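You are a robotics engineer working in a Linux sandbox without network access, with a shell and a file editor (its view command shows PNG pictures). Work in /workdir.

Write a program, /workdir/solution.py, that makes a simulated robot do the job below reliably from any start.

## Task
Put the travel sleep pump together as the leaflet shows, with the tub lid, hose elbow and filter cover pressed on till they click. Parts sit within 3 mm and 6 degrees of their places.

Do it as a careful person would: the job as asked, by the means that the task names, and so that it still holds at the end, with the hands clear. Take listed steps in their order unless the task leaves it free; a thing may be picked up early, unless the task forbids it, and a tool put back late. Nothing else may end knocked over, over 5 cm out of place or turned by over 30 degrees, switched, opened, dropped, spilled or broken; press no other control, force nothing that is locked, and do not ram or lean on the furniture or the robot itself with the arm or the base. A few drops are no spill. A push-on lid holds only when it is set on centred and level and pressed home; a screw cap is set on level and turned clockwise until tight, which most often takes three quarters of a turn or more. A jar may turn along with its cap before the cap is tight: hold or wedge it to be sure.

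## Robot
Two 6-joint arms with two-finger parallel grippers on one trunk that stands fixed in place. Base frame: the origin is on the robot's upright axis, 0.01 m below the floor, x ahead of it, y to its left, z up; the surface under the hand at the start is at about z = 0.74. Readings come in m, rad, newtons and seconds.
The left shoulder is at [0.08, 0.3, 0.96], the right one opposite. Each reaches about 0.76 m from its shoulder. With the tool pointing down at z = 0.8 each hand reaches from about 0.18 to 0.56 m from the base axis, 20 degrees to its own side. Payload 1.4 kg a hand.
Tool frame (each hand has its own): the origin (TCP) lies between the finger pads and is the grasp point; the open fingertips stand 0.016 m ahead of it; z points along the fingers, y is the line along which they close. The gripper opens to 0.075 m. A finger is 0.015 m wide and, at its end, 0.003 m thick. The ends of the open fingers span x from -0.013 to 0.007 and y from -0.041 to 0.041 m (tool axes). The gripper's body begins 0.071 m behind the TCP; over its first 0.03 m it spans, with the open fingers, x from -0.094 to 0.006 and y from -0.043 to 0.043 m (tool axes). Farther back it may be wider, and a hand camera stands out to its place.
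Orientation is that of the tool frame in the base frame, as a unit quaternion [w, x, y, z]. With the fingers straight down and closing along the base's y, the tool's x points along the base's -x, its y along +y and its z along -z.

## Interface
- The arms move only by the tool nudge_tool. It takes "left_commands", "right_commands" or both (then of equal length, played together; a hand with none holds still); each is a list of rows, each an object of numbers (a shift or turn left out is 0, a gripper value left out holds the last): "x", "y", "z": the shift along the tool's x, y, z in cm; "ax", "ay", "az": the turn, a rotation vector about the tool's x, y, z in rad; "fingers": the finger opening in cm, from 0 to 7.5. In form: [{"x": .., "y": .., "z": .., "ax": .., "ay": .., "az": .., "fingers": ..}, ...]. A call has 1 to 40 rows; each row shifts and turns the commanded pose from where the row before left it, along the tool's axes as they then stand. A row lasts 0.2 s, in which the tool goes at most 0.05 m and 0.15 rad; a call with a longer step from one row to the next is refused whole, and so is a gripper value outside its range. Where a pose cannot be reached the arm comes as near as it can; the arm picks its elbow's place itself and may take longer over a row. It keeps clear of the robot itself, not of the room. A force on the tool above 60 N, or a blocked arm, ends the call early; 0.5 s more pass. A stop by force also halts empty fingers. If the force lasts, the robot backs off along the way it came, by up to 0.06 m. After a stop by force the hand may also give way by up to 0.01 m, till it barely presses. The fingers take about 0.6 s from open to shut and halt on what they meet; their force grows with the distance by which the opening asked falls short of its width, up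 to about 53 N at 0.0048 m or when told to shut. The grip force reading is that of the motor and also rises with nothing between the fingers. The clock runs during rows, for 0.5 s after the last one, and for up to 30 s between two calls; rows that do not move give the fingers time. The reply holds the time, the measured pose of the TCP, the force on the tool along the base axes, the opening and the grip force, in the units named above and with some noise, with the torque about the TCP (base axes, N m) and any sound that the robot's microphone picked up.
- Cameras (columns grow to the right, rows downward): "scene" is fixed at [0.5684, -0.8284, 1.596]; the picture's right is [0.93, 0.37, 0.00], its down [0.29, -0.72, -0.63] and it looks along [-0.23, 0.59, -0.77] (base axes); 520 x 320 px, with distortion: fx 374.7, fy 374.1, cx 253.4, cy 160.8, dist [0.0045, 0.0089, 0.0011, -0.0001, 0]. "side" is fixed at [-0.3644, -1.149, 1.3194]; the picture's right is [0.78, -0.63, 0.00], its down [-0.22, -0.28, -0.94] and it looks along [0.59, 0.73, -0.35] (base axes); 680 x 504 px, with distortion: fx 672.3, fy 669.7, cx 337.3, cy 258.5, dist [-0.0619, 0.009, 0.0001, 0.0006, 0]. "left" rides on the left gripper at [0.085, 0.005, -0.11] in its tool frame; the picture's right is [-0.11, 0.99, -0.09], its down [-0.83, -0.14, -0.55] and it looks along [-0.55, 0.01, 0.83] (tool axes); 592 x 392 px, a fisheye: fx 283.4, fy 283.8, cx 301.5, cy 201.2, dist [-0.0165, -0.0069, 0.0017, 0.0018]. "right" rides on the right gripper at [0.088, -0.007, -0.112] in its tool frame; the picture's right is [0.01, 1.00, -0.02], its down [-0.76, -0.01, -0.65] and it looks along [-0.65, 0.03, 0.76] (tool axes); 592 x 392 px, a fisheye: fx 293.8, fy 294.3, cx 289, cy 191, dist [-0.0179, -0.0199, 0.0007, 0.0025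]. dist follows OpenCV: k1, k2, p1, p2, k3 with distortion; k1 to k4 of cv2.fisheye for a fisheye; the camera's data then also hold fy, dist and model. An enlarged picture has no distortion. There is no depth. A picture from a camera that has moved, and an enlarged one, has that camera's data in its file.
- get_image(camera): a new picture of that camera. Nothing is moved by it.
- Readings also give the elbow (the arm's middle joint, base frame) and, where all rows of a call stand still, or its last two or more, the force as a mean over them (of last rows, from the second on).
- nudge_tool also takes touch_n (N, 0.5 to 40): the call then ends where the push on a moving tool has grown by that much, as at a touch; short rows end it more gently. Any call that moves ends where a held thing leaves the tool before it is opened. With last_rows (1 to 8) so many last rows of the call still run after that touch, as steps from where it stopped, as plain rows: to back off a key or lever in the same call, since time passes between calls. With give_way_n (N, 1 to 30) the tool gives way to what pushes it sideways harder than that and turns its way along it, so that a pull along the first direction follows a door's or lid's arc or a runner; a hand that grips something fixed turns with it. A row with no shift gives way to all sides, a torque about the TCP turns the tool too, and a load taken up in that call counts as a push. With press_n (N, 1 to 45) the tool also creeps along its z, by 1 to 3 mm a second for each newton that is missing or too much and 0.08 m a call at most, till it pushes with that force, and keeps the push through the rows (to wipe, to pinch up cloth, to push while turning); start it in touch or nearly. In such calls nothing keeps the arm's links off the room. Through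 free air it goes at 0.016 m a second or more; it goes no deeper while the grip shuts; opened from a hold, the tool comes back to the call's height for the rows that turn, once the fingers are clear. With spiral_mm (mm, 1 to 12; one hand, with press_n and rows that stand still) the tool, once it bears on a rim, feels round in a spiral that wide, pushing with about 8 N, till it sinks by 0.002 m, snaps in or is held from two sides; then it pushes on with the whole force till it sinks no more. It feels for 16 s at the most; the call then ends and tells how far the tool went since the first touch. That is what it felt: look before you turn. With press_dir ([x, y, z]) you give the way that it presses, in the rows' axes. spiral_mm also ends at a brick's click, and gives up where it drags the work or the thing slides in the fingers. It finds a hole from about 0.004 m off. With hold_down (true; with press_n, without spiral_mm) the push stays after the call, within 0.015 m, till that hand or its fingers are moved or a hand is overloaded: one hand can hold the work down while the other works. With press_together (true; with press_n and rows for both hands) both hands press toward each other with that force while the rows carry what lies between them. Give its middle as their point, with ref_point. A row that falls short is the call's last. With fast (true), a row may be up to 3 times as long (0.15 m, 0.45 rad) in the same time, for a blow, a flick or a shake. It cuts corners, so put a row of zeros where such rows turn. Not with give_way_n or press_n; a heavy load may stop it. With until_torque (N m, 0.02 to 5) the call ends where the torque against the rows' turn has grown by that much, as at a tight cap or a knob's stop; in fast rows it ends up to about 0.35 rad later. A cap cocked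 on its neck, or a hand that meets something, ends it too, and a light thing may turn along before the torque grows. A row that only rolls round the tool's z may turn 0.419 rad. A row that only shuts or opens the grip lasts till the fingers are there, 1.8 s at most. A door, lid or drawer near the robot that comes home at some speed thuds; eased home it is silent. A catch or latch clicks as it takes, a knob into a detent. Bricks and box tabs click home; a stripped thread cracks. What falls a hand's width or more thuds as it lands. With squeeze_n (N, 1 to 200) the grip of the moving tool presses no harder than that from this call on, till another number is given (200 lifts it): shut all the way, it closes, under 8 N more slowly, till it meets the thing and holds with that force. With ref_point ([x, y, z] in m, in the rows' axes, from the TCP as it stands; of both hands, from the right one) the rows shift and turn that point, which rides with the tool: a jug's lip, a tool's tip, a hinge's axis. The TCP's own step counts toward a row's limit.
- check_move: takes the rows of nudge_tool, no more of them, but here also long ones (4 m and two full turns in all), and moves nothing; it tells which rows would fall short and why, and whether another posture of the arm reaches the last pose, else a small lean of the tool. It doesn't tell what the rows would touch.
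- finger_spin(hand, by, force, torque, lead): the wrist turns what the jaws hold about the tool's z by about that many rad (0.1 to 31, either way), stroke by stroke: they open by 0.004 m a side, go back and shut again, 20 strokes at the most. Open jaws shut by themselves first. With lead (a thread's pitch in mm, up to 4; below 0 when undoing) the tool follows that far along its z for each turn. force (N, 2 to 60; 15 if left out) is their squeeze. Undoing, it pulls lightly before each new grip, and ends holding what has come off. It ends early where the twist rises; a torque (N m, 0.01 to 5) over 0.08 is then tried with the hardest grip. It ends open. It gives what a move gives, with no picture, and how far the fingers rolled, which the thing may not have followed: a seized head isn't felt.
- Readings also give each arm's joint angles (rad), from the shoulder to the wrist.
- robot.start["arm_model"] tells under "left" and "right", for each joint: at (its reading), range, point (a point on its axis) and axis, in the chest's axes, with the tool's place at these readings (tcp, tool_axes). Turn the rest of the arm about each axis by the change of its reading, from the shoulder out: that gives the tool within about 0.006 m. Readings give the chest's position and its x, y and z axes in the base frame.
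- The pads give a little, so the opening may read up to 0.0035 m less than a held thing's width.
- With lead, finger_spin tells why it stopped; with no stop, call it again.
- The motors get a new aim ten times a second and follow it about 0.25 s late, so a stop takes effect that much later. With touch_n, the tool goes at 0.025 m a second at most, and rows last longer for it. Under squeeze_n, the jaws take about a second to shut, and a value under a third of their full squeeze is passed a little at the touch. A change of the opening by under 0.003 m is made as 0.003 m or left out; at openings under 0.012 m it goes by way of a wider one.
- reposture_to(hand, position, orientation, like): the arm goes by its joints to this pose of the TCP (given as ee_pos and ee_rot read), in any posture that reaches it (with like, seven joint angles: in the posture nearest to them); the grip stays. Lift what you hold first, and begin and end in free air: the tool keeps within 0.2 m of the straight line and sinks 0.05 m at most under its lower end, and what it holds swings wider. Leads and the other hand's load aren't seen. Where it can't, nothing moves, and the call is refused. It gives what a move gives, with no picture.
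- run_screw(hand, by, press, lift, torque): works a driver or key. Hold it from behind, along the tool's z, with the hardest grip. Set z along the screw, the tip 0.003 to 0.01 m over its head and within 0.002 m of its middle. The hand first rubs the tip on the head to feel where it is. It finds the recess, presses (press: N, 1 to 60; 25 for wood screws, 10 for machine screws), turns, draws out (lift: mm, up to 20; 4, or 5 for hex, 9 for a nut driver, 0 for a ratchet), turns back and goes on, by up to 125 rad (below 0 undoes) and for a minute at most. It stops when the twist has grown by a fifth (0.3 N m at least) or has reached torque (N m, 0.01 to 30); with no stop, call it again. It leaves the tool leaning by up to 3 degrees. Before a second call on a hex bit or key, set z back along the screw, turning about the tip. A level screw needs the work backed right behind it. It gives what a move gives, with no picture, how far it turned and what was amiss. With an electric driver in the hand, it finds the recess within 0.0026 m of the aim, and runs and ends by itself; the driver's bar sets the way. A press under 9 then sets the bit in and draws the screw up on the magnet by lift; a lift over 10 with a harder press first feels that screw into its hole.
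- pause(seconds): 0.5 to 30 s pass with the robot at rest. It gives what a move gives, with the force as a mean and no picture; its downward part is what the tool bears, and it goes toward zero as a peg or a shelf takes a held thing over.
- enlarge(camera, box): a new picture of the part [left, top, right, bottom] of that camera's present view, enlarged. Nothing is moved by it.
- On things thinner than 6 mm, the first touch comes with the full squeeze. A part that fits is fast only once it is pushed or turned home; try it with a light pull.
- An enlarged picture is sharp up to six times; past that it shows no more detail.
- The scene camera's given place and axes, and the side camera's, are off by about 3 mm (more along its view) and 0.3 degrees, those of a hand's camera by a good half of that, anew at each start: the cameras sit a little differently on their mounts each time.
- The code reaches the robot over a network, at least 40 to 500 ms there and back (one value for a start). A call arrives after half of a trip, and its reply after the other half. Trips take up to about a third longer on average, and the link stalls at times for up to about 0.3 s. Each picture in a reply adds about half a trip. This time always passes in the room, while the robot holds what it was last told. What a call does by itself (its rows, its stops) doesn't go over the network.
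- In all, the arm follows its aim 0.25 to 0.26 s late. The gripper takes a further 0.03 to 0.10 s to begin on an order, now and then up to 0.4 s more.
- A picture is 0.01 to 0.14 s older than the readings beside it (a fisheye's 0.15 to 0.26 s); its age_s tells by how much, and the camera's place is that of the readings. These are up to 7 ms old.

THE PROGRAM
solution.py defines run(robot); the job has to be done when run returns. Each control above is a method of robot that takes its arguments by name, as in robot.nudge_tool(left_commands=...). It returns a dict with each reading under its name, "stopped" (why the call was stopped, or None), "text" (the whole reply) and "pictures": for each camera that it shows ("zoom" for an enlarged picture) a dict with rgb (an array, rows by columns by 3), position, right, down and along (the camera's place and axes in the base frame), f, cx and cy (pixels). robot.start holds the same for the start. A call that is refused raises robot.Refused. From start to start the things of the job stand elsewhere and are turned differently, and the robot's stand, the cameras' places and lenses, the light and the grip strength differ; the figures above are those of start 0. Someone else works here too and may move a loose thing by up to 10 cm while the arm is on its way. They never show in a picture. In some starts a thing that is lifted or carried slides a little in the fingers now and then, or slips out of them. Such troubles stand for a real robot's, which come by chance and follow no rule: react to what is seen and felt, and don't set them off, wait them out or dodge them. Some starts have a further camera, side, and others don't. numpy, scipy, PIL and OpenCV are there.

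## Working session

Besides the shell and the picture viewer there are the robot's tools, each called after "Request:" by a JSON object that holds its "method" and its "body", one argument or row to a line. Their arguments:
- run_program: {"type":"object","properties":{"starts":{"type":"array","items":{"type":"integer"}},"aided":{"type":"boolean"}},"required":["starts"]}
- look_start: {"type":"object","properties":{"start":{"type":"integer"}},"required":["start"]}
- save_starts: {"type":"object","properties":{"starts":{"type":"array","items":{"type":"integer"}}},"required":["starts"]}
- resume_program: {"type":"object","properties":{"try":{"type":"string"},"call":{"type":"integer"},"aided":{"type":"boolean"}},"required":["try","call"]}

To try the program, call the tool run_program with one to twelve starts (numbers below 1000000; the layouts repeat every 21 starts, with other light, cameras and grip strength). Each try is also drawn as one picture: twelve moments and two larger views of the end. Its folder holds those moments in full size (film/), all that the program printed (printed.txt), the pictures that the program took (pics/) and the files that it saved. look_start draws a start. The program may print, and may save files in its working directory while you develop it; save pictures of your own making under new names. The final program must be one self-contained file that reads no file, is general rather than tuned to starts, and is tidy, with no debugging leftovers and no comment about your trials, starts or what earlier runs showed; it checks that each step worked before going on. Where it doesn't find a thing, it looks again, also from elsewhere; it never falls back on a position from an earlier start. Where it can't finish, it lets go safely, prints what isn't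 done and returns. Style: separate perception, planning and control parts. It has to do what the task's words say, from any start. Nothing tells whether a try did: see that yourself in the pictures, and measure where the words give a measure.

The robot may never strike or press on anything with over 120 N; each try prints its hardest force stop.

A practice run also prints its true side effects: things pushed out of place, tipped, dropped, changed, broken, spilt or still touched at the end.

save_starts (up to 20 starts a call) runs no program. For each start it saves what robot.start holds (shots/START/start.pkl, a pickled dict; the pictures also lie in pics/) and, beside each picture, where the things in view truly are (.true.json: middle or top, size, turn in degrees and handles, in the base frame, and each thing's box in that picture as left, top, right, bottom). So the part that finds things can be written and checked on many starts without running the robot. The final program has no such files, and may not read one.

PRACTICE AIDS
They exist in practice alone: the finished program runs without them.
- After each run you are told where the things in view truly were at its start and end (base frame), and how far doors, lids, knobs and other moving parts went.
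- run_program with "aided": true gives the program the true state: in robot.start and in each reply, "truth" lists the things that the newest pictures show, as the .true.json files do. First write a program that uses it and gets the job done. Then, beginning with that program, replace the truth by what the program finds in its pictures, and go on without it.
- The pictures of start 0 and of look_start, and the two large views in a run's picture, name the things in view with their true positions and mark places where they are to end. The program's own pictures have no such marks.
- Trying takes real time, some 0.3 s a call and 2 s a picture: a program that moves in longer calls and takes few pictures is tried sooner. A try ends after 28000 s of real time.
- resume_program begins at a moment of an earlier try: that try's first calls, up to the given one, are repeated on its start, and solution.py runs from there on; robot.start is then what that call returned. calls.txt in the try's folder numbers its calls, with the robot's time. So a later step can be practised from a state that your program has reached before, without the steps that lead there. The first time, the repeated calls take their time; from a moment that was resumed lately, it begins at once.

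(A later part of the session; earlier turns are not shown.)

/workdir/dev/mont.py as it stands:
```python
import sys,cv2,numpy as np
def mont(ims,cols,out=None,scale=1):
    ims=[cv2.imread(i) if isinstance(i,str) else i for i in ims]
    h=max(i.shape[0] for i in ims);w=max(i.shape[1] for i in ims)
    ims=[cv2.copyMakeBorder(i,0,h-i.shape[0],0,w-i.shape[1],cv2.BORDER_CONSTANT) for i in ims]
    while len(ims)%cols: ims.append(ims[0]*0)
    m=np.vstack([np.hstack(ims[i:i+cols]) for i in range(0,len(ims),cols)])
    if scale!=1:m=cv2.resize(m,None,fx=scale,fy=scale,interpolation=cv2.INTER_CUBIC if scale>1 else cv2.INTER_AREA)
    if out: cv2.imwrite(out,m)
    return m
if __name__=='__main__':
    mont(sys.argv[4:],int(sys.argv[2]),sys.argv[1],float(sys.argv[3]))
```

```bash
cd /workdir && sed -n '582,640p' runs/042_start77/trace.txt | cut -c1-112; echo ...; sed -n '975,1020p' runs/042_start77/trace.txt | cut -c1-112
```

```text
t749 l travel<_lead_in z169.8 e(-1 0 1) F(-0 -0 2) o37.4 seat[1.8 -0.0 53.9|-0.1 -0.4 -0.5]
  fit196 left pump sup 0.74 shown 0.44 [0.1 0.5 0.3|0.0 0.2 -0.1] r0.16 c1.00 
  fit197 right pump sup 0.82 shown 0.50 [0.2 -1.2 0.1|-0.0 -0.1 -0.1] r0.29 c1.00 
  fit198 scene pump sup 0.85 shown 0.35 [0.1 -0.2 0.0|-0.2 0.0 -0.1] r0.30 c1.00 
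  fit199 left filter cover sup 0.69 shown 1.00 [0.6 -0.1 -0.1|-0.0 0.3 -0.0] r0.10 c1.00 
  fit200 right filter cover sup 0.34 shown 0.51 [-1.3 0.3 1.6|0.1 -3.1 0.3] r-0.26 c0.88 REJECT
t751 l _lead_in<place z169.5 e(-1 0 1) F(-1 1 1) o37.4 seat[1.1 -0.2 53.5|-0.1 -0.5 -0.3]
t753 l settle<_lead_in z153.8 e(-1 1 2) F(-0 1 1) o37.4 seat[0.5 -0.5 37.8|-0.0 -0.3 -0.1]
  fit201 left pump sup 0.77 shown 0.42 [0.4 0.4 0.1|-0.0 -0.1 0.1] r0.15 c1.00 
  fit202 right pump sup 0.80 shown 0.48 [0.0 -0.2 0.0|-0.0 -0.0 -0.0] r0.27 c1.00 
  fit203 scene pump sup 0.85 shown 0.35 [0.0 -0.1 -0.0|-0.2 0.0 -0.0] r0.30 c1.00 
  fit204 left filter cover sup 0.70 shown 1.00 [-0.2 -0.0 -0.0|0.0 0.0 -0.0] r0.10 c1.00 
  fit205 right filter cover sup 0.47 shown 0.49 [-1.8 -0.0 0.7|0.2 -1.4 -0.2] r-0.14 c0.91 REJECT
t755 l settle<_lead_in z151.2 e(-1 1 2) F(1 0 3) o37.4 seat[0.4 -0.3 35.2|-0.1 -0.0 -0.0]
t756 l settle<_lead_in z150.3 e(-1 1 2) F(-1 0 2) o37.4 seat[0.1 -0.7 34.3|-0.1 -0.0 -0.0]
t757 l settle<_lead_in z147.0 e(-1 2 -1) F(2 -4 1) o37.4 seat[0.3 -1.1 31.1|-0.1 -0.0 -0.0]
t758 l settle<_lead_in z147.0 e(-1 2 -3) F(1 -0 -2) o37.4 seat[1.1 -0.7 31.1|-0.1 -0.0 -0.2]
t759 l settle<_lead_in z149.7 e(-0 1 -2) F(-0 2 -2) o37.4 seat[-0.9 0.4 33.7|0.2 0.3 0.0]
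t760 l lower<_lead_in z148.5 e(0 1 -1) F(1 -2 0) o37.4 seat[-0.6 -0.1 32.6|0.0 0.2 0.1]
t761 l lower<_lead_in z147.3 e(-0 1 1) F(-2 1 0) o37.4 seat[0.4 -0.3 31.4|-0.1 0.1 -0.1]
t762 l lower<_lead_in z145.3 e(-1 1 2) F(0 0 2) o37.4 seat[0.4 -0.0 29.4|-0.1 0.1 -0.1]
t764 l lower<_lead_in z141.4 e(-0 1 0) F(-2 4 0) o37.4 seat[-0.0 -0.5 25.5|-0.2 -0.1 0.0]
t765 l lower<_lead_in z138.7 e(-1 1 0) F(1 0 2) o37.4 seat[0.5 0.1 22.8|-0.1 -0.0 -0.0]
t766 l lower<_lead_in z134.9 e(-0 1 -1) F(-2 4 -1) o37.4 seat[-0.5 -0.6 18.9|-0.1 -0.1 0.1]
t767 l lower<_lead_in z134.6 e(0 1 1) F(1 -1 2) o37.4 seat[-0.6 0.2 18.7|0.1 0.1 -0.1]
t768 l lower<_lead_in z129.9 e(-1 2 -1) F(-2 6 0) o37.4 seat[1.0 -0.9 14.0|-0.0 -0.2 -0.0]
t770 l lower<_lead_in z129.7 e(0 2 2) F(-2 4 1) o37.4 seat[-0.1 -0.8 13.8|0.1 -0.0 0.0]
t771 l lower<_lead_in z128.3 e(-1 1 3) F(-4 6 4) o37.4 seat[0.6 0.3 12.3|-0.2 -0.2 -0.2]
t772 l lower<_lead_in z128.1 e(-1 2 5) F(-2 2 5) o37.4 seat[0.3 -0.2 12.2|-0.3 -0.2 -0.1]
t773 l lower<_lead_in z128.0 e(-1 2 5) F(-1 0 7) o37.4 seat[-0.1 -0.7 12.1|-0.3 -0.2 -0.1]
t774 l lower<_lead_in z128.5 e(-0 2 5) F(-0 -3 7) o37.4 seat[-1.0 -1.4 12.6|-0.1 0.4 0.2]
t775 l lower<_lead_in z128.4 e(0 1 5) F(-3 6 5) o37.4 seat[-0.3 -0.8 12.5|-0.4 0.6 0.1]
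t776 l lower<_lead_in z128.4 e(1 2 5) F(-4 7 5) o37.4 seat[-0.0 -0.4 12.5|-0.3 0.6 0.0]
t777 l lower<_lead_in z128.2 e(1 3 5) F(-5 9 4) o37.4 seat[-0.5 -0.8 12.3|-0.4 0.2 0.2]
t778 l lower<_lead_in z128.3 e(1 4 5) F(-4 8 4) o37.4 seat[-0.6 -0.8 12.4|-0.4 0.2 0.2]
t779 l lower<_lead_in z128.2 e(0 3 5) F(-1 -3 8) o37.4 seat[-0.9 -1.2 12.3|-0.2 0.2 -0.1]
t780 l lower<_lead_in z128.3 e(1 2 5) F(-0 -4 6) o37.4 seat[-0.9 -1.2 12.4|0.0 0.3 -0.1]
t781 l lower<_lead_in z128.5 e(3 2 6) F(-0 -1 5) o37.4 seat[-0.6 -1.0 12.6|-0.1 0.3 -0.0]
t782 l lower<_lead_in z128.4 e(2 2 6) F(-2 5 3) o37.4 seat[1.2 0.8 12.5|0.1 0.3 -0.2]
t783 l lower<_lead_in z128.3 e(2 4 5) F(-3 8 4) o37.4 seat[-0.1 -0.1 12.3|-0.4 -0.3 -0.1]
t784 l lower<_lead_in z128.1 e(1 4 5) F(-4 7 5) o37.4 seat[-0.9 -0.9 12.1|-0.5 -0.3 0.1]
t786 l lower<_lead_in z129.5 e(-0 2 2) F(-2 4 -0) o37.4 seat[-1.7 -0.2 13.5|-0.5 -0.2 0.1]
t788 l _lead_in<place z152.0 e(-0 1 -1) F(2 -5 -1) o37.4 seat[-1.6 -0.1 36.1|-0.3 -0.1 -0.0]
t789 l settle<_lead_in z152.0 e(-0 2 -1) F(3 -6 -1) o37.4 seat[0.0 -0.4 36.0|-0.3 -0.1 -0.0]
  fit206 left pump sup 0.75 shown 0.41 [0.1 -0.5 0.9|-0.3 0.4 -0.1] r0.12 c1.00 
  fit207 right pump sup 0.80 shown 0.48 [-0.0 -0.1 0.1|-0.1 -0.1 -0.0] r0.27 c1.00 
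  fit208 scene pump sup 0.85 shown 0.35 [-0.1 -0.2 -0.1|-0.2 0.0 -0.1] r0.29 c1.00 
  fit209 left filter cover sup 0.74 shown 1.00 [-0.7 0.2 -0.9|0.4 3.1 0.1] r0.10 c1.00 
  fit210 right filter cover sup 0.35 shown 0.49 [-0.5 1.5 1.1|-0.1 -1.7 0.3] r-0.21 c0.93 REJECT
t791 l settle<_lead_in z149.4 e(-2 1 -3) F(2 -6 -0) o37.4 seat[2.0 0.6 32.8|0.4 -0.8 0.0]
t792 l settle<_lead_in z150.5 e(-2 1 -2) F(0 -1 -1) o37.4 seat[0.8 0.1 33.9|-0.0 -0.3 -0.1]
t794 l lower<_lead_in z149.4 e(-2 1 -0) F(1 -2 0) o37.4 seat[0.9 0.5 32.8|-0.0 -0.1 0.0]
t795 l lower<_lead_in z147.6 e(-2 0 1) F(2 -6 2) o37.4 seat[-0.0 0.3 31.1|0.1 0.2 0.1]
t796 l lower<_lead_in z146.7 e(-1 1 2) F(-2 4 2) o37.4 seat[-0.4 -0.2 30.2|-0.0 0.4 -0.0]
t797 l lower<_lead_in z145.3 e(-1 1 3) F(1 -1 2) o37.4 seat[-0.1 -0.3 28.7|-0.1 0.2 0.1]
t798 l lower<_lead_in z142.9 e(-1 1 2) F(-1 2 1) o37.4 seat[-0.4 -0.7 26.3|-0.1 0.1 0.1]
t799 l lower<_lead_in z140.8 e(-1 2 3) F(1 0 1) o37.4 seat[0.1 -0.7 24.3|-0.1 -0.1 0.1]
t800 l lower<_lead_in z138.5 e(-1 1 2) F(-0 -0 1) o37.4 seat[0.5 -0.3 22.0|-0.1 -0.1 -0.0]
t801 l lower<_lead_in z135.4 e(-1 2 2) F(-2 5 0) o37.4 seat[0.5 -0.9 18.8|-0.2 -0.2 0.0]
...
t1168 l settle<_lead_in z152.4 e(-0 0 2) F(-3 6 -1) o37.4 seat[-0.7 0.6 39.5|0.2 0.1 -0.1]
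t1170 l settle<_lead_in z150.8 e(-0 1 2) F(1 -2 1) o37.4 seat[0.1 -0.4 37.8|-0.1 -0.0 -0.1]
  fit253 left pump sup 0.75 shown 0.42 [1.0 0.7 -0.6|-0.0 0.2 0.0] r0.16 c1.00 
  fit254 right pump sup 0.85 shown 0.51 [-0.1 -0.1 -0.1|-0.0 0.0 0.0] r0.27 c1.00 
  fit255 scene pump sup 0.82 shown 0.55 [-0.2 -0.1 -0.0|-0.0 0.0 -0.0] r0.29 c1.00 
  fit256 left filter cover sup 0.80 shown 1.00 [0.0 -0.1 0.0|0.1 0.1 -0.1] r0.14 c0.97 
t1171 l settle<_lead_in z147.7 e(-1 2 2) F(-0 -1 2) o37.4 seat[0.5 -1.0 34.7|-0.1 -0.0 -0.2]
t1172 l settle<_lead_in z147.7 e(-1 2 2) F(-1 2 1) o37.4 seat[0.9 -0.5 34.7|-0.1 0.0 -0.2]
t1173 l settle<_lead_in z146.8 e(-0 0 1) F(-4 9 -1) o37.4 seat[-0.5 1.2 33.9|-0.0 -0.0 0.2]
t1174 l settle<_lead_in z144.7 e(-1 1 -1) F(2 -7 0) o37.4 seat[0.8 -0.2 31.7|-0.3 -0.3 0.0]
t1175 l settle<_lead_in z145.0 e(-1 0 -2) F(0 -0 -3) o37.4 seat[0.7 0.1 32.1|-0.3 -0.3 0.0]
t1176 l settle<_lead_in z146.2 e(-1 1 -2) F(3 -7 0) o37.4 seat[0.2 -0.5 33.3|0.2 0.1 0.1]
t1178 l lower<_lead_in z144.5 e(-1 2 -1) F(-1 1 -2) o37.4 seat[0.4 -0.8 31.6|0.1 0.0 0.1]
t1179 l lower<_lead_in z144.4 e(-0 1 2) F(-4 6 -1) o37.4 seat[-0.5 0.3 31.4|0.1 -0.0 0.1]
t1180 l lower<_lead_in z141.7 e(-1 1 2) F(1 -1 1) o37.4 seat[0.3 -0.7 28.8|-0.1 -0.1 0.2]
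t1181 l lower<_lead_in z139.2 e(-1 2 2) F(0 1 1) o37.4 seat[0.8 -0.3 26.3|-0.0 -0.1 0.1]
t1182 l lower<_lead_in z134.1 e(-1 1 -1) F(3 -7 0) o37.4 seat[-0.4 -0.3 21.1|-0.0 0.1 -0.2]
t1184 l lower<_lead_in z131.8 e(-1 2 -0) F(2 -4 -0) o37.4 seat[0.7 -0.4 18.9|-0.2 -0.0 -0.3]
t1185 l lower<_lead_in z127.7 e(-2 3 -2) F(2 -6 -1) o37.4 seat[1.4 -1.7 14.8|-0.2 -0.1 -0.1]
t1186 l lower<_lead_in z127.8 e(-2 2 1) F(-3 7 -1) o37.4 seat[0.2 0.4 14.8|-0.0 0.1 -0.2]
t1187 l lower<_lead_in z126.5 e(-1 1 2) F(-3 6 0) o37.4 seat[-0.4 0.8 13.6|0.1 0.1 0.0]
t1188 l lower<_lead_in z124.8 e(-1 1 3) F(1 -5 4) o37.4 seat[0.0 0.1 11.8|-0.2 0.1 0.1]
t1190 l lower<_lead_in z124.3 e(-1 1 5) F(-2 1 4) o37.4 seat[-0.4 -0.2 11.3|-0.2 0.2 0.1]
t1190 l lower<_lead_in z124.2 e(-1 1 5) F(-1 1 5) o37.4 seat[-0.3 -0.1 11.2|-0.2 0.2 0.1]
t1192 l lower<_lead_in z124.4 e(-1 1 5) F(-0 -4 7) o37.4 seat[-0.7 -0.7 11.4|-0.1 0.1 0.0]
t1192 l lower<_lead_in z124.5 e(1 0 5) F(0 -4 5) o37.4 seat[-0.7 -0.6 11.6|0.0 0.3 -0.0]
t1194 l lower<_lead_in z123.2 e(0 1 4) F(0 -1 1) o37.4 seat[0.7 -0.3 10.2|-0.1 0.2 0.0]
t1194 l lower<_lead_in z121.0 e(1 1 3) F(-2 1 1) o37.4 seat[0.8 -0.3 8.0|-0.1 0.0 -0.1]
t1196 l lower<_lead_in z118.9 e(0 1 3) F(2 -0 3) o37.4 seat[1.2 -0.1 5.9|-0.1 0.0 -0.1]
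t1196 l lower<_lead_in z116.4 e(0 2 3) F(0 1 1) o37.4 seat[1.0 -0.2 3.4|-0.1 0.0 -0.1]
t1198 l lower<_lead_in z114.6 e(0 1 2) F(-4 7 -0) o37.4 seat[1.1 0.4 1.6|-0.1 0.0 -0.1]
t1198 l lower<_lead_in z114.0 e(0 1 3) F(-0 -0 1) o37.4 seat[0.9 0.4 1.0|-0.2 0.0 0.1]
t1200 l lower<_lead_in z113.5 e(0 1 3) F(0 0 1) o37.4 seat[0.8 0.3 0.5|-0.1 0.0 0.0]
t1200 l lower<_lead_in z113.1 e(1 1 4) F(0 -2 4) o37.4 seat[0.4 0.4 0.2|0.0 0.2 0.0]
t1203 l press<place z110.9 e(11 -10 15) F(-0 2 8) o37.4 seat[2.2 0.0 -2.0|-0.2 -0.3 -0.2]
t1205 l press<place z109.0 e(17 -17 23) F(2 -4 16) o37.4 seat[3.3 -1.7 -4.0|-0.4 -0.5 -0.3]
t1206 l press<place z108.5 e(18 -15 26) F(-1 -1 18) o37.4 seat[3.6 -0.6 -4.4|-0.1 -0.3 -0.3]
t1208 l press<place z106.6 e(24 -18 31) F(-2 3 22) o37.4 seat[4.4 -0.7 -6.4|-0.6 -0.7 -0.6]
t1211 l press<place z104.3 e(33 -28 38) F(2 -2 25) o37.4 seat[5.1 -3.5 -8.7|-0.7 -0.9 -0.4]
t1213 l press<place z99.3 e(37 -31 40) F(0 -1 25) o37.4 seat[6.9 -4.3 -13.8|-1.3 -1.5 -0.6]
t1215 l press<place z96.1 e(46 -39 48) F(-1 4 32) o37.4 seat[8.1 -4.4 -16.9|-1.3 -1.8 -0.6]
t1217 l press<place z94.5 e(49 -48 50) F(4 -7 34) o37.4 seat[8.1 -4.9 -18.5|-1.3 -1.7 -0.6] heard: snap
t1221 l press<place z112.7 e(2 1 -0) F(-3 7 -4) o37.4 seat[-0.8 -0.5 -0.2|0.2 0.4 0.2]
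t1222 l rest<let_go z112.3 e(-0 0 -0) F(-2 4 -0) o37.4 seat[-0.7 -0.6 -0.6|0.1 0.5 0.2]
t1223 l set_fingers<let_go z112.3 e(-0 -0 -0) F(-1 1 -0) o44.5 
t1226 l rise<let_go z153.6 e(0 -0 -4) F(1 -1 -2) o44.5 
```

```bash
cd /workdir && python dev/mont.py view/a.png 3 0.9 runs/042_start77/ov/{195,199,200,204,205,209}.jpg; sed -n '569,581p' runs/042_start77/trace.txt | cut -c1-112; grep -n -A12 "^def cover_shape" src/e_things.py
```

```text
## route cove L38(39,39)2.6 short 0.0 tcp [ 3.   0.  27.3]
t725 r travel<stand_by z184.4 e(0 0 -1) F(-0 1 2) o74.5 
t727 l set_fingers<pick z161.8 e(1 -0 -1) F(-2 3 -2) o74.5 
t731 l travel<pick z82.7 e(-1 0 2) F(-1 1 2) o74.5 
  fit193 left filter cover sup 0.88 shown 1.00 [-2.6 -0.8 -1.2|0.2 0.1 -0.2] r0.20 c1.00 
t733 l set_fingers<pick z82.0 e(-1 0 1) F(-6 1 1) o59.5 
t735 l settle<pick z62.8 e(-1 0 2) F(0 1 1) o59.5 
  fit194 left filter cover sup 0.95 shown 1.00 [0.2 -1.1 -0.1|-0.1 -0.1 -0.1] r0.26 c1.00 
t738 l settle<pick z38.6 e(-0 0 1) F(-4 1 1) o59.5 
t739 l settle<pick z34.9 e(-1 -0 2) F(-2 1 2) o59.5 
t741 l set_fingers<pick z34.0 e(-0 0 1) F(-2 0 1) o37.4 
t743 l rise<pick z76.8 e(-1 0 -2) F(3 1 -2) o37.4 
  fit195 left filter cover sup 0.71 shown 1.00 [0.3 -0.3 -2.7|5.3 5.3 -0.1] r0.11 c1.00 
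70:def cover_shape():
71-    shape = Shape(BLACK).solid((29, 18), rounded(0, 34, 1.35, 1.35), radius=1.35, tone=DARK, crease=0)
72-    for slot in range(-4, 5):
73-        shape.mark((1.06, 11), (5 * slot, 0, 34), tone=DARK, weight=0.4)
74-    return shape.block((28.8, 17.8), (0, 34)).finish()
75-
76-
77-def board_shape(fixtures):
78-    """A parts board with its rails and clips, each given as (middle, half size, height, corner radius)."""
79-    shape = Shape(WOOD).solid((100, 130), chamfered(0, 8), radius=10).block((97, 127), (0, 6))
80-    for middle, half, height, radius in fixtures:
81-        shape.solid(half, chamfered(8, height), (*middle, 0), radius).block(half, (0, height - 2), (*middle, 0))
82-    return shape.finish()
```

View /workdir/view/a.png

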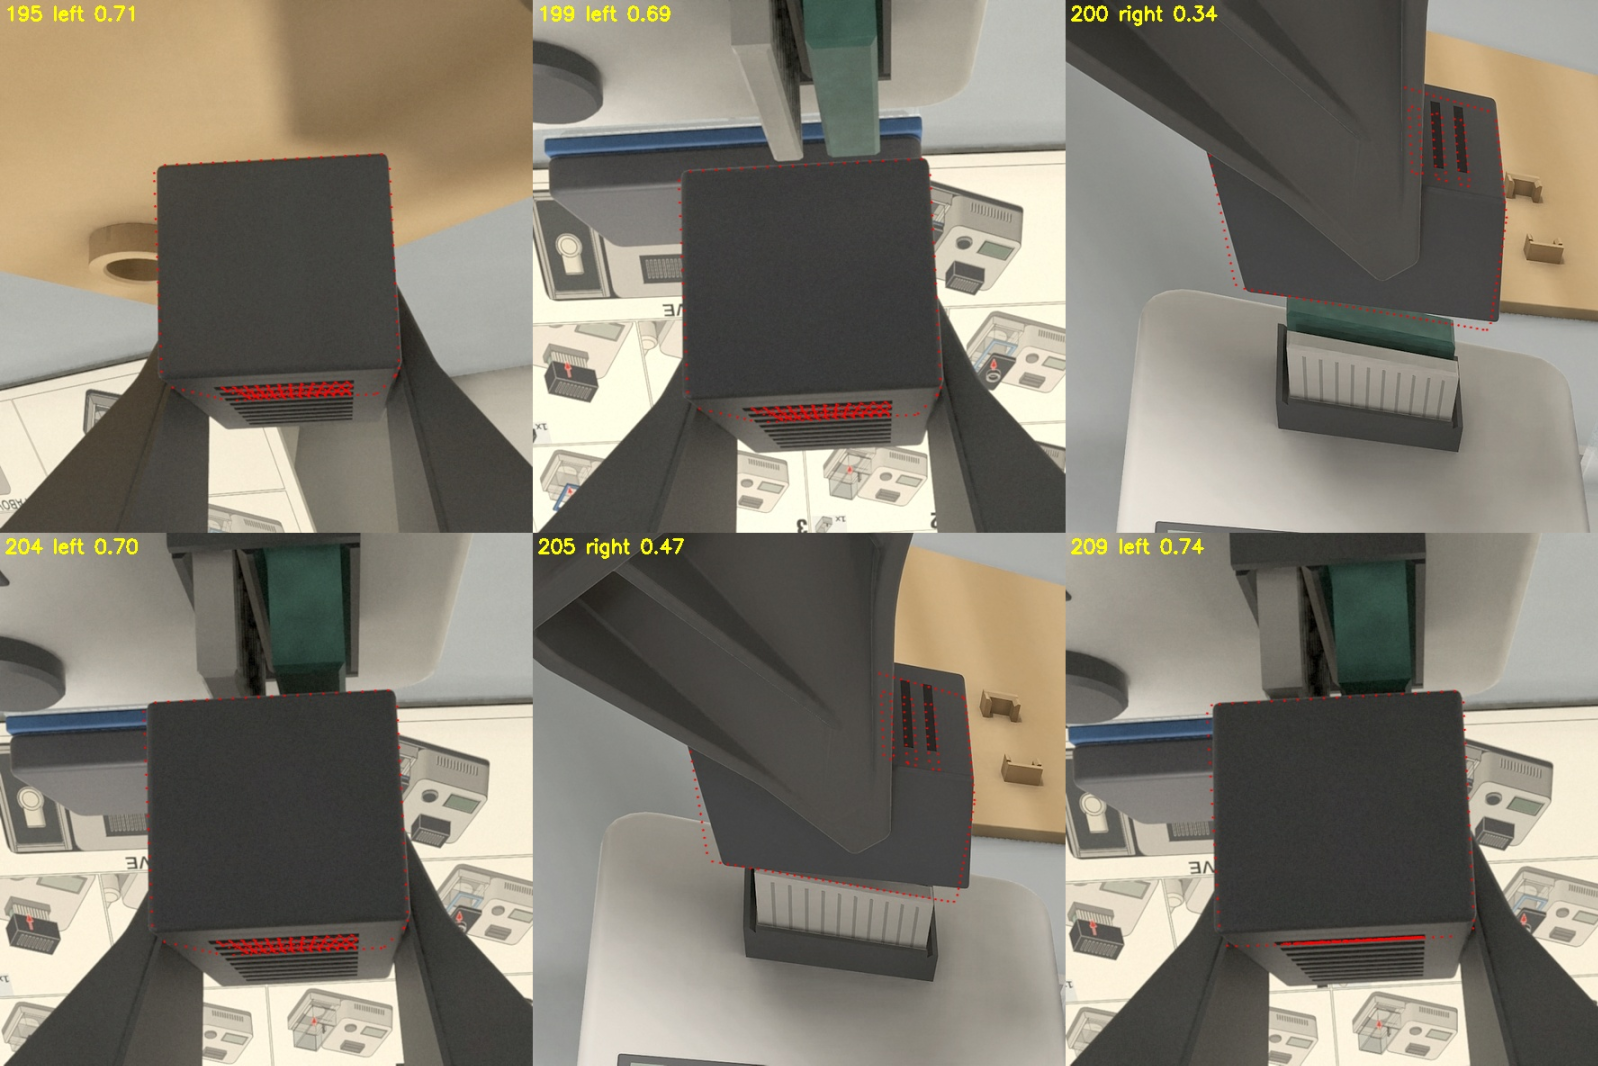

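```bash
cd /workdir && mkdir -p bak/c9a && cp src/* bak/c9a/ 2>/dev/null; sed -n 1,90p src/d_shape.py; sed -n 1,70p src/e_things.py; sed -n 83,135p src/e_things.py
```

```text
from c_camera import *  # build: drop

DARK, ANY, BRIGHT = -1, 0, 1

# Bounds on a colour's lightness, its red over blue and its green over magenta, as logarithms.
ANY_COLOUR = (-9, -9, -9), (9, 9, 9)
PALE = (-0.45, -0.25, -0.12), (9, 0.3, 0.12)
PAPER = (-0.8, -0.25, -0.12), (9, 0.36, 0.12)
GREY = (-1.1, -0.25, -0.12), (0.4, 0.27, 0.12)
BLACK = (-9, -0.3, -0.12), (-0.4, 0.3, 0.1)
BLUE = (-9, -9, -9), (9, -0.3, 0.15)
GREEN = (-9, -9, 0.12), (9, 0.1, 9)
WOOD = (-9, 0.3, -9), (9, 9, 9)


def outline(half_x, half_y, radius, pieces=6):
    """A rectangle with rounded corners, counter-clockwise."""
    quarters = []
    for index, corner in enumerate([(1, 1), (-1, 1), (-1, -1), (1, -1)]):
        angles = (index + np.linspace(0, 1, pieces + 1 if radius else 1)) * math.pi / 2
        if radius >= max(half_x, half_y):
            angles = angles[:-1]
        centre = np.array(corner) * (half_x - radius, half_y - radius)
        quarters.append(centre + radius * np.column_stack([np.cos(angles), np.sin(angles)]))
    return np.vstack(quarters)


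def box_planes(low, high):
    """Six half spaces (normal, offset); a point is inside where normal . point < offset for all."""
    return np.vstack([np.column_stack([np.eye(3), high]), np.column_stack([-np.eye(3), -np.asarray(low)])])


def carry_planes(frame, planes):
    normals = planes[..., :3] @ frame[:3, :3].T
    return np.concatenate([normals, planes[..., 3:] + (normals @ frame[:3, 3])[..., None]], axis=-1)


def block_distances(blocks, points):
    """How far points are from the nearest block, at the least; below 0 inside one."""
    return (blocks[..., :3] @ points.T - blocks[..., 3:]).max(axis=1).min(axis=0, initial=np.inf)


class Shape:
    """What is known of a thing's form: the edges that may show in a picture, and convex
    blocks that stand for its bulk. It is described in millimetres at nominal size."""

    def __init__(self, colour=ANY_COLOUR, contrast=1.0):
        self.colour, self.contrast = colour, contrast
        self.ends = np.zeros((0, 2, 3))
        self.faces = np.zeros((0, 2, 3))    # the normals on both sides of an edge
        self.outward = np.zeros((0, 3))
        self.weights = np.zeros((0, 2))     # how well an edge shows as an outline and as a crease
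        self.tones = np.zeros(0)            # whether the inner side of an outline is dark or bright
        self.blocks = np.zeros((0, 6, 4))

    def _add_edges(self, starts, stops, first, second, weights, tone, frame, outward=None):
        count = len(starts)
        faces = np.stack([np.broadcast_to(first, (count, 3)), np.broadcast_to(second, (count, 3))], axis=1)
        outward = faces.sum(axis=1) if outward is None else outward
        self.ends = np.vstack([self.ends, apply(frame, np.stack([starts, stops], axis=1)) * MM])
        self.faces = np.vstack([self.faces, faces @ frame[:3, :3].T])
        self.outward = np.vstack([self.outward, unit(outward) @ frame[:3, :3].T])
        self.weights = np.vstack([self.weights, np.broadcast_to(weights, (count, 2))])
        self.tones = np.append(self.tones, np.full(count, tone))

    def solid(self, half, profile, at=(0, 0, 0), radius=0, tone=ANY, crease=0.5, weight=1.0, axes=None):
        """A convex body: a rounded rectangle, drawn in at each (height, inset) of the profile."""
        frame = pose(at, axes)
        rings = np.array([np.insert(outline(half[0] - inset, half[1] - inset, radius and max(radius - inset, 0.1)),
                                    2, height, axis=1) for height, inset in profile])
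        onward = np.roll(rings, -1, axis=1)
        sides = unit(np.cross((onward - rings)[:-1], np.diff(rings, axis=0)))
        layers = [-UP, *sides, UP]
        for index, ring in enumerate(rings):
            self._add_edges(ring, onward[index], layers[index], layers[index + 1], (weight, crease), tone, frame)
        for index, side in enumerate(sides):
            self._add_edges(rings[index], rings[index + 1], side, np.roll(side, 1, axis=0),
                            (weight, 0 if radius else crease), tone, frame)
        return self

    def mark(self, half, at, radius=0, tone=ANY, weight=1.0, axes=None):
        """The border of a print or of an opening on a flat face."""
        ring = np.insert(outline(*half, radius), 2, 0, axis=1)
        onward = np.roll(ring, -1, axis=0)
        self._add_edges(ring, onward, UP, np.zeros(3), (weight, 0), tone, pose(at, axes),
                        outward=np.cross(onward - ring, UP))
        return self

    def line(self, points, outward, facing, tone):
        """A stretch of outline that shows from one side."""
from d_shape import *  # build: drop

FRONT, BACK, SIDEWAYS = turns(0, math.pi / 2), turns(0, -math.pi / 2), turns(2, math.pi / 2)
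BAY, HOLDER, KNOB = (66, 0, 0), (-45, 32, 0), (-10, -35, 0)
OVER_PUMP = 94 * MM
LOOSE, TIGHT, CLICKS = range(3)


def pump_shape():
    """x runs to the tub's bay, y to the pump's back, and z up from the table."""
    shape = Shape().solid((104, 67.4), rounded(0, 16, 2, 2), (-2.2, 0, 0), 12.4, DARK, crease=0, weight=0.6)
    shape.block((100, 66), (0, 15))
    body = (-42, 0, 0)
    shape.solid((65, 68), rounded(16, 82, 4.3, 4.3), body, 14, crease=0, weight=0.7)
    shape.block((64.5, 57), (16, 81), body).block((54, 67.5), (16, 81), body).block((61, 64), (16, 82), body)
    shape.mark((28, 17), (-70, -35, 82.5), tone=DARK).mark((25.1, 14.05), (-70, -35, 82.5), tone=BRIGHT)
    shape.solid((13.9, 13.9), chamfered(82, 89, 0, 1.5), KNOB, 13.9, DARK, crease=0).post(13.9, (82, 89), KNOB)
    shape.solid((25.4, 14.3), chamfered(82, 94), HOLDER, tone=DARK, crease=0.3).block((25.4, 14.3), (82, 93.5), HOLDER)
    shape.solid((37.6, 64.6), chamfered(16, 40), BAY, crease=0.7).walls((37.6, 64.6), (29.4, 56.4), (14, 37), BAY)
    shape.walls((37.6, 64.6), (32.4, 59.4), (14, 40), BAY)
    shape.mark((29.4, 56.4), (66, 0, 37), tone=DARK, weight=0.7).mark((26, 26), (66, 0, 16.3), 26, BRIGHT)
    for vent in range(-6, 7, 2):
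        shape.mark((1, 9), (6 * vent - 43, -68.1, 35), tone=DARK, weight=0.4, axes=FRONT)
    return shape.finish()


def tub_shape():
    shape = Shape(PALE, 0.6).solid((29, 56), chamfered(0.5, 60), crease=0.8).walls((29, 56), (26, 53), (0, 60))
    shape.mark((26, 53), (0, 0, 60)).mark((26, 53), (0, 0, 4), weight=0.4).block((28, 55), (0, 4))
    for side, axes in ((-1, FRONT), (1, BACK)):
        shape.mark((18, 0.6), (0, 56.1 * side, 45), tone=DARK, axes=axes).block((2, 5.8), (4, 39), (24 * side, 0, 0))
    return shape.finish()


def slab_shape(half, height, chamfer, colour):
    shape = Shape(colour).solid(half, chamfered(0, height, chamfer, chamfer), crease=0.4)
    return shape.block(half, (0.2, height - 0.2)).finish()


def seal_shape():
    shape = Shape(BLUE).solid((29, 56), rounded(4, 9, 1.3, 1.3), radius=1, crease=0)
    shape.walls((28.8, 55.8), (22, 49), (4, 9)).walls((25.6, 52.6), (22, 49), (0, 8))
    return shape.mark((22, 49), (0, 0, 8.5), weight=0.8).mark((22, 49), (0, 0, 0.3), weight=0.8).finish()


def lid_shape():
    shape = Shape(BLACK).solid((29, 56), rounded(4.7, 16.2, 2, 2), radius=5, tone=DARK, crease=0)
    shape.solid((21.6, 48.6), chamfered(0, 4.7), tone=DARK, crease=0, weight=0.2)
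    shape.block((28, 55), (4.7, 16.2)).block((21.6, 48.6), (0, 5))
    shape.solid((15, 15), chamfered(16.2, 30), radius=15, crease=0.8).post(15, (16.2, 28.5))
    return shape.mark((11.2, 11.2), (0, 0, 29), 11.2, DARK).finish()


def elbow_shape():
    """The plug points down and the spout along y."""
    shape = Shape(PALE).solid((11, 11), chamfered(0, 14, 1.5), radius=11, crease=0.3).post(11, (1, 14))
    shape.solid((13.5, 13.5), chamfered(14, 46, 1, 4), radius=13.5, crease=0.4).post(13.5, (15, 43))
    shape.solid((11, 11), chamfered(0, 34, 0, 1), (0, 0, 31), 11, crease=0.3, axes=BACK)
    shape.post(11, (0, 33), (0, 0, 31), BACK).block((7, 7), (40, 46))
    return shape.mark((9.1, 9.1), (0, 34, 31), 9.1, DARK, axes=BACK).finish()


def pleated_shape():
    shape = slab_shape((22, 3), 30, 0.8, PAPER)
    for (side, axes), pleat in itertools.product(((-1, FRONT), (1, BACK)), (-18, -6, 6, 18)):
        shape.mark((0.5, 12), (pleat, 3 * side, 15), tone=DARK, weight=0.4, axes=axes)
    return shape


def cover_shape():


def leaflet_shape():
    """A sheet that leans back on a stand from its lower edge, toward x."""
    lean = turns(1, 30 * DEG)
    shape = Shape().solid((1, 210), chamfered(0, 303), axes=lean)
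    return shape.block((50, 210), (0, 303), 49 * lean[:, 0], lean).finish()


class Grip:
    """Two opposite patches that the pads can take. They lie across y of `axes` and reach `half` along its x and z."""

    def __init__(self, at, axes, width, half, penalty=0.0):
        self.at, self.axes, self.penalty = np.array(at) * MM, axes, penalty
        self.width, self.half = width * MM, np.array(half) * MM


def resting_poses(shape, symmetries):
    """The ways in which a shape can lie on a table: (rotation, height of its origin, how steady it is)."""
    points = np.unique(shape.ends.reshape(-1, 3).round(5), axis=0)
    hull = spatial.ConvexHull(points)
    weight_at = shape.middle * (0.4, 0.4, 1)
    rests = []
    for *normal, offset in np.unique(hull.equations.round(4), axis=0):
        rotation = Rotation.align_vectors([-UP], [normal])[0].as_matrix()
        turned, centre = points @ rotation.T, rotation @ weight_at
        footprint = cv2.convexHull((turned[turned[:, 2] < offset + 0.3 * MM, :2] / MM).astype(np.float32))
        steadiness = cv2.pointPolygonTest(footprint, tuple(centre[:2] / MM), True) * MM / (centre[2] - offset)
        rests.append((rotation, -offset, steadiness))
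    kept = []
    for rest in sorted(rests, key=lambda rest: (rest[0][2, 2] < 0.999, -rest[2])):
        if rest[2] > 0.02 and all(np.max(rest[0][2] @ symmetries[:, :3, :3] @ other[0][2]) < 0.9 for other in kept):
            kept.append(rest)
    return kept


class Part:
    """A part and how it goes onto the pump; lengths are given in millimetres.

    seat: where its origin ends up on the pump. heights: how far above that it may first touch something,
    is within its guides, and may be let go. pushes: (spot, finger opening) for pushing it home.
    flips: the axes about which half a turn leaves it as it was. twist: a turn about the upright with
    which it enters more easily. square: it looks the same when it stands on its side."""

    def __init__(self, name, shape, seat, heights, grips, pushes, fit=LOOSE, flips=(2,), squeeze=25, twist=0.0,
                 square=False):
        self.name, self.shape, self.grips, self.squeeze, self.twist = name, shape, grips, squeeze, twist
        self.tight, self.clicks = fit != LOOSE, fit == CLICKS
        self.seat = np.array(seat) * MM
        self.lead, self.guided, self.short = np.array(heights) * MM
        self.hover = max(self.lead + 20 * MM, OVER_PUMP - self.seat[2])
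        self.pushes = [(np.array(spot) * MM, opening * MM) for spot, opening in pushes]
        self.symmetries = np.array([np.eye(4)] + [pose(shape.middle, turns(axis, math.pi)) @ pose(-shape.middle)
```

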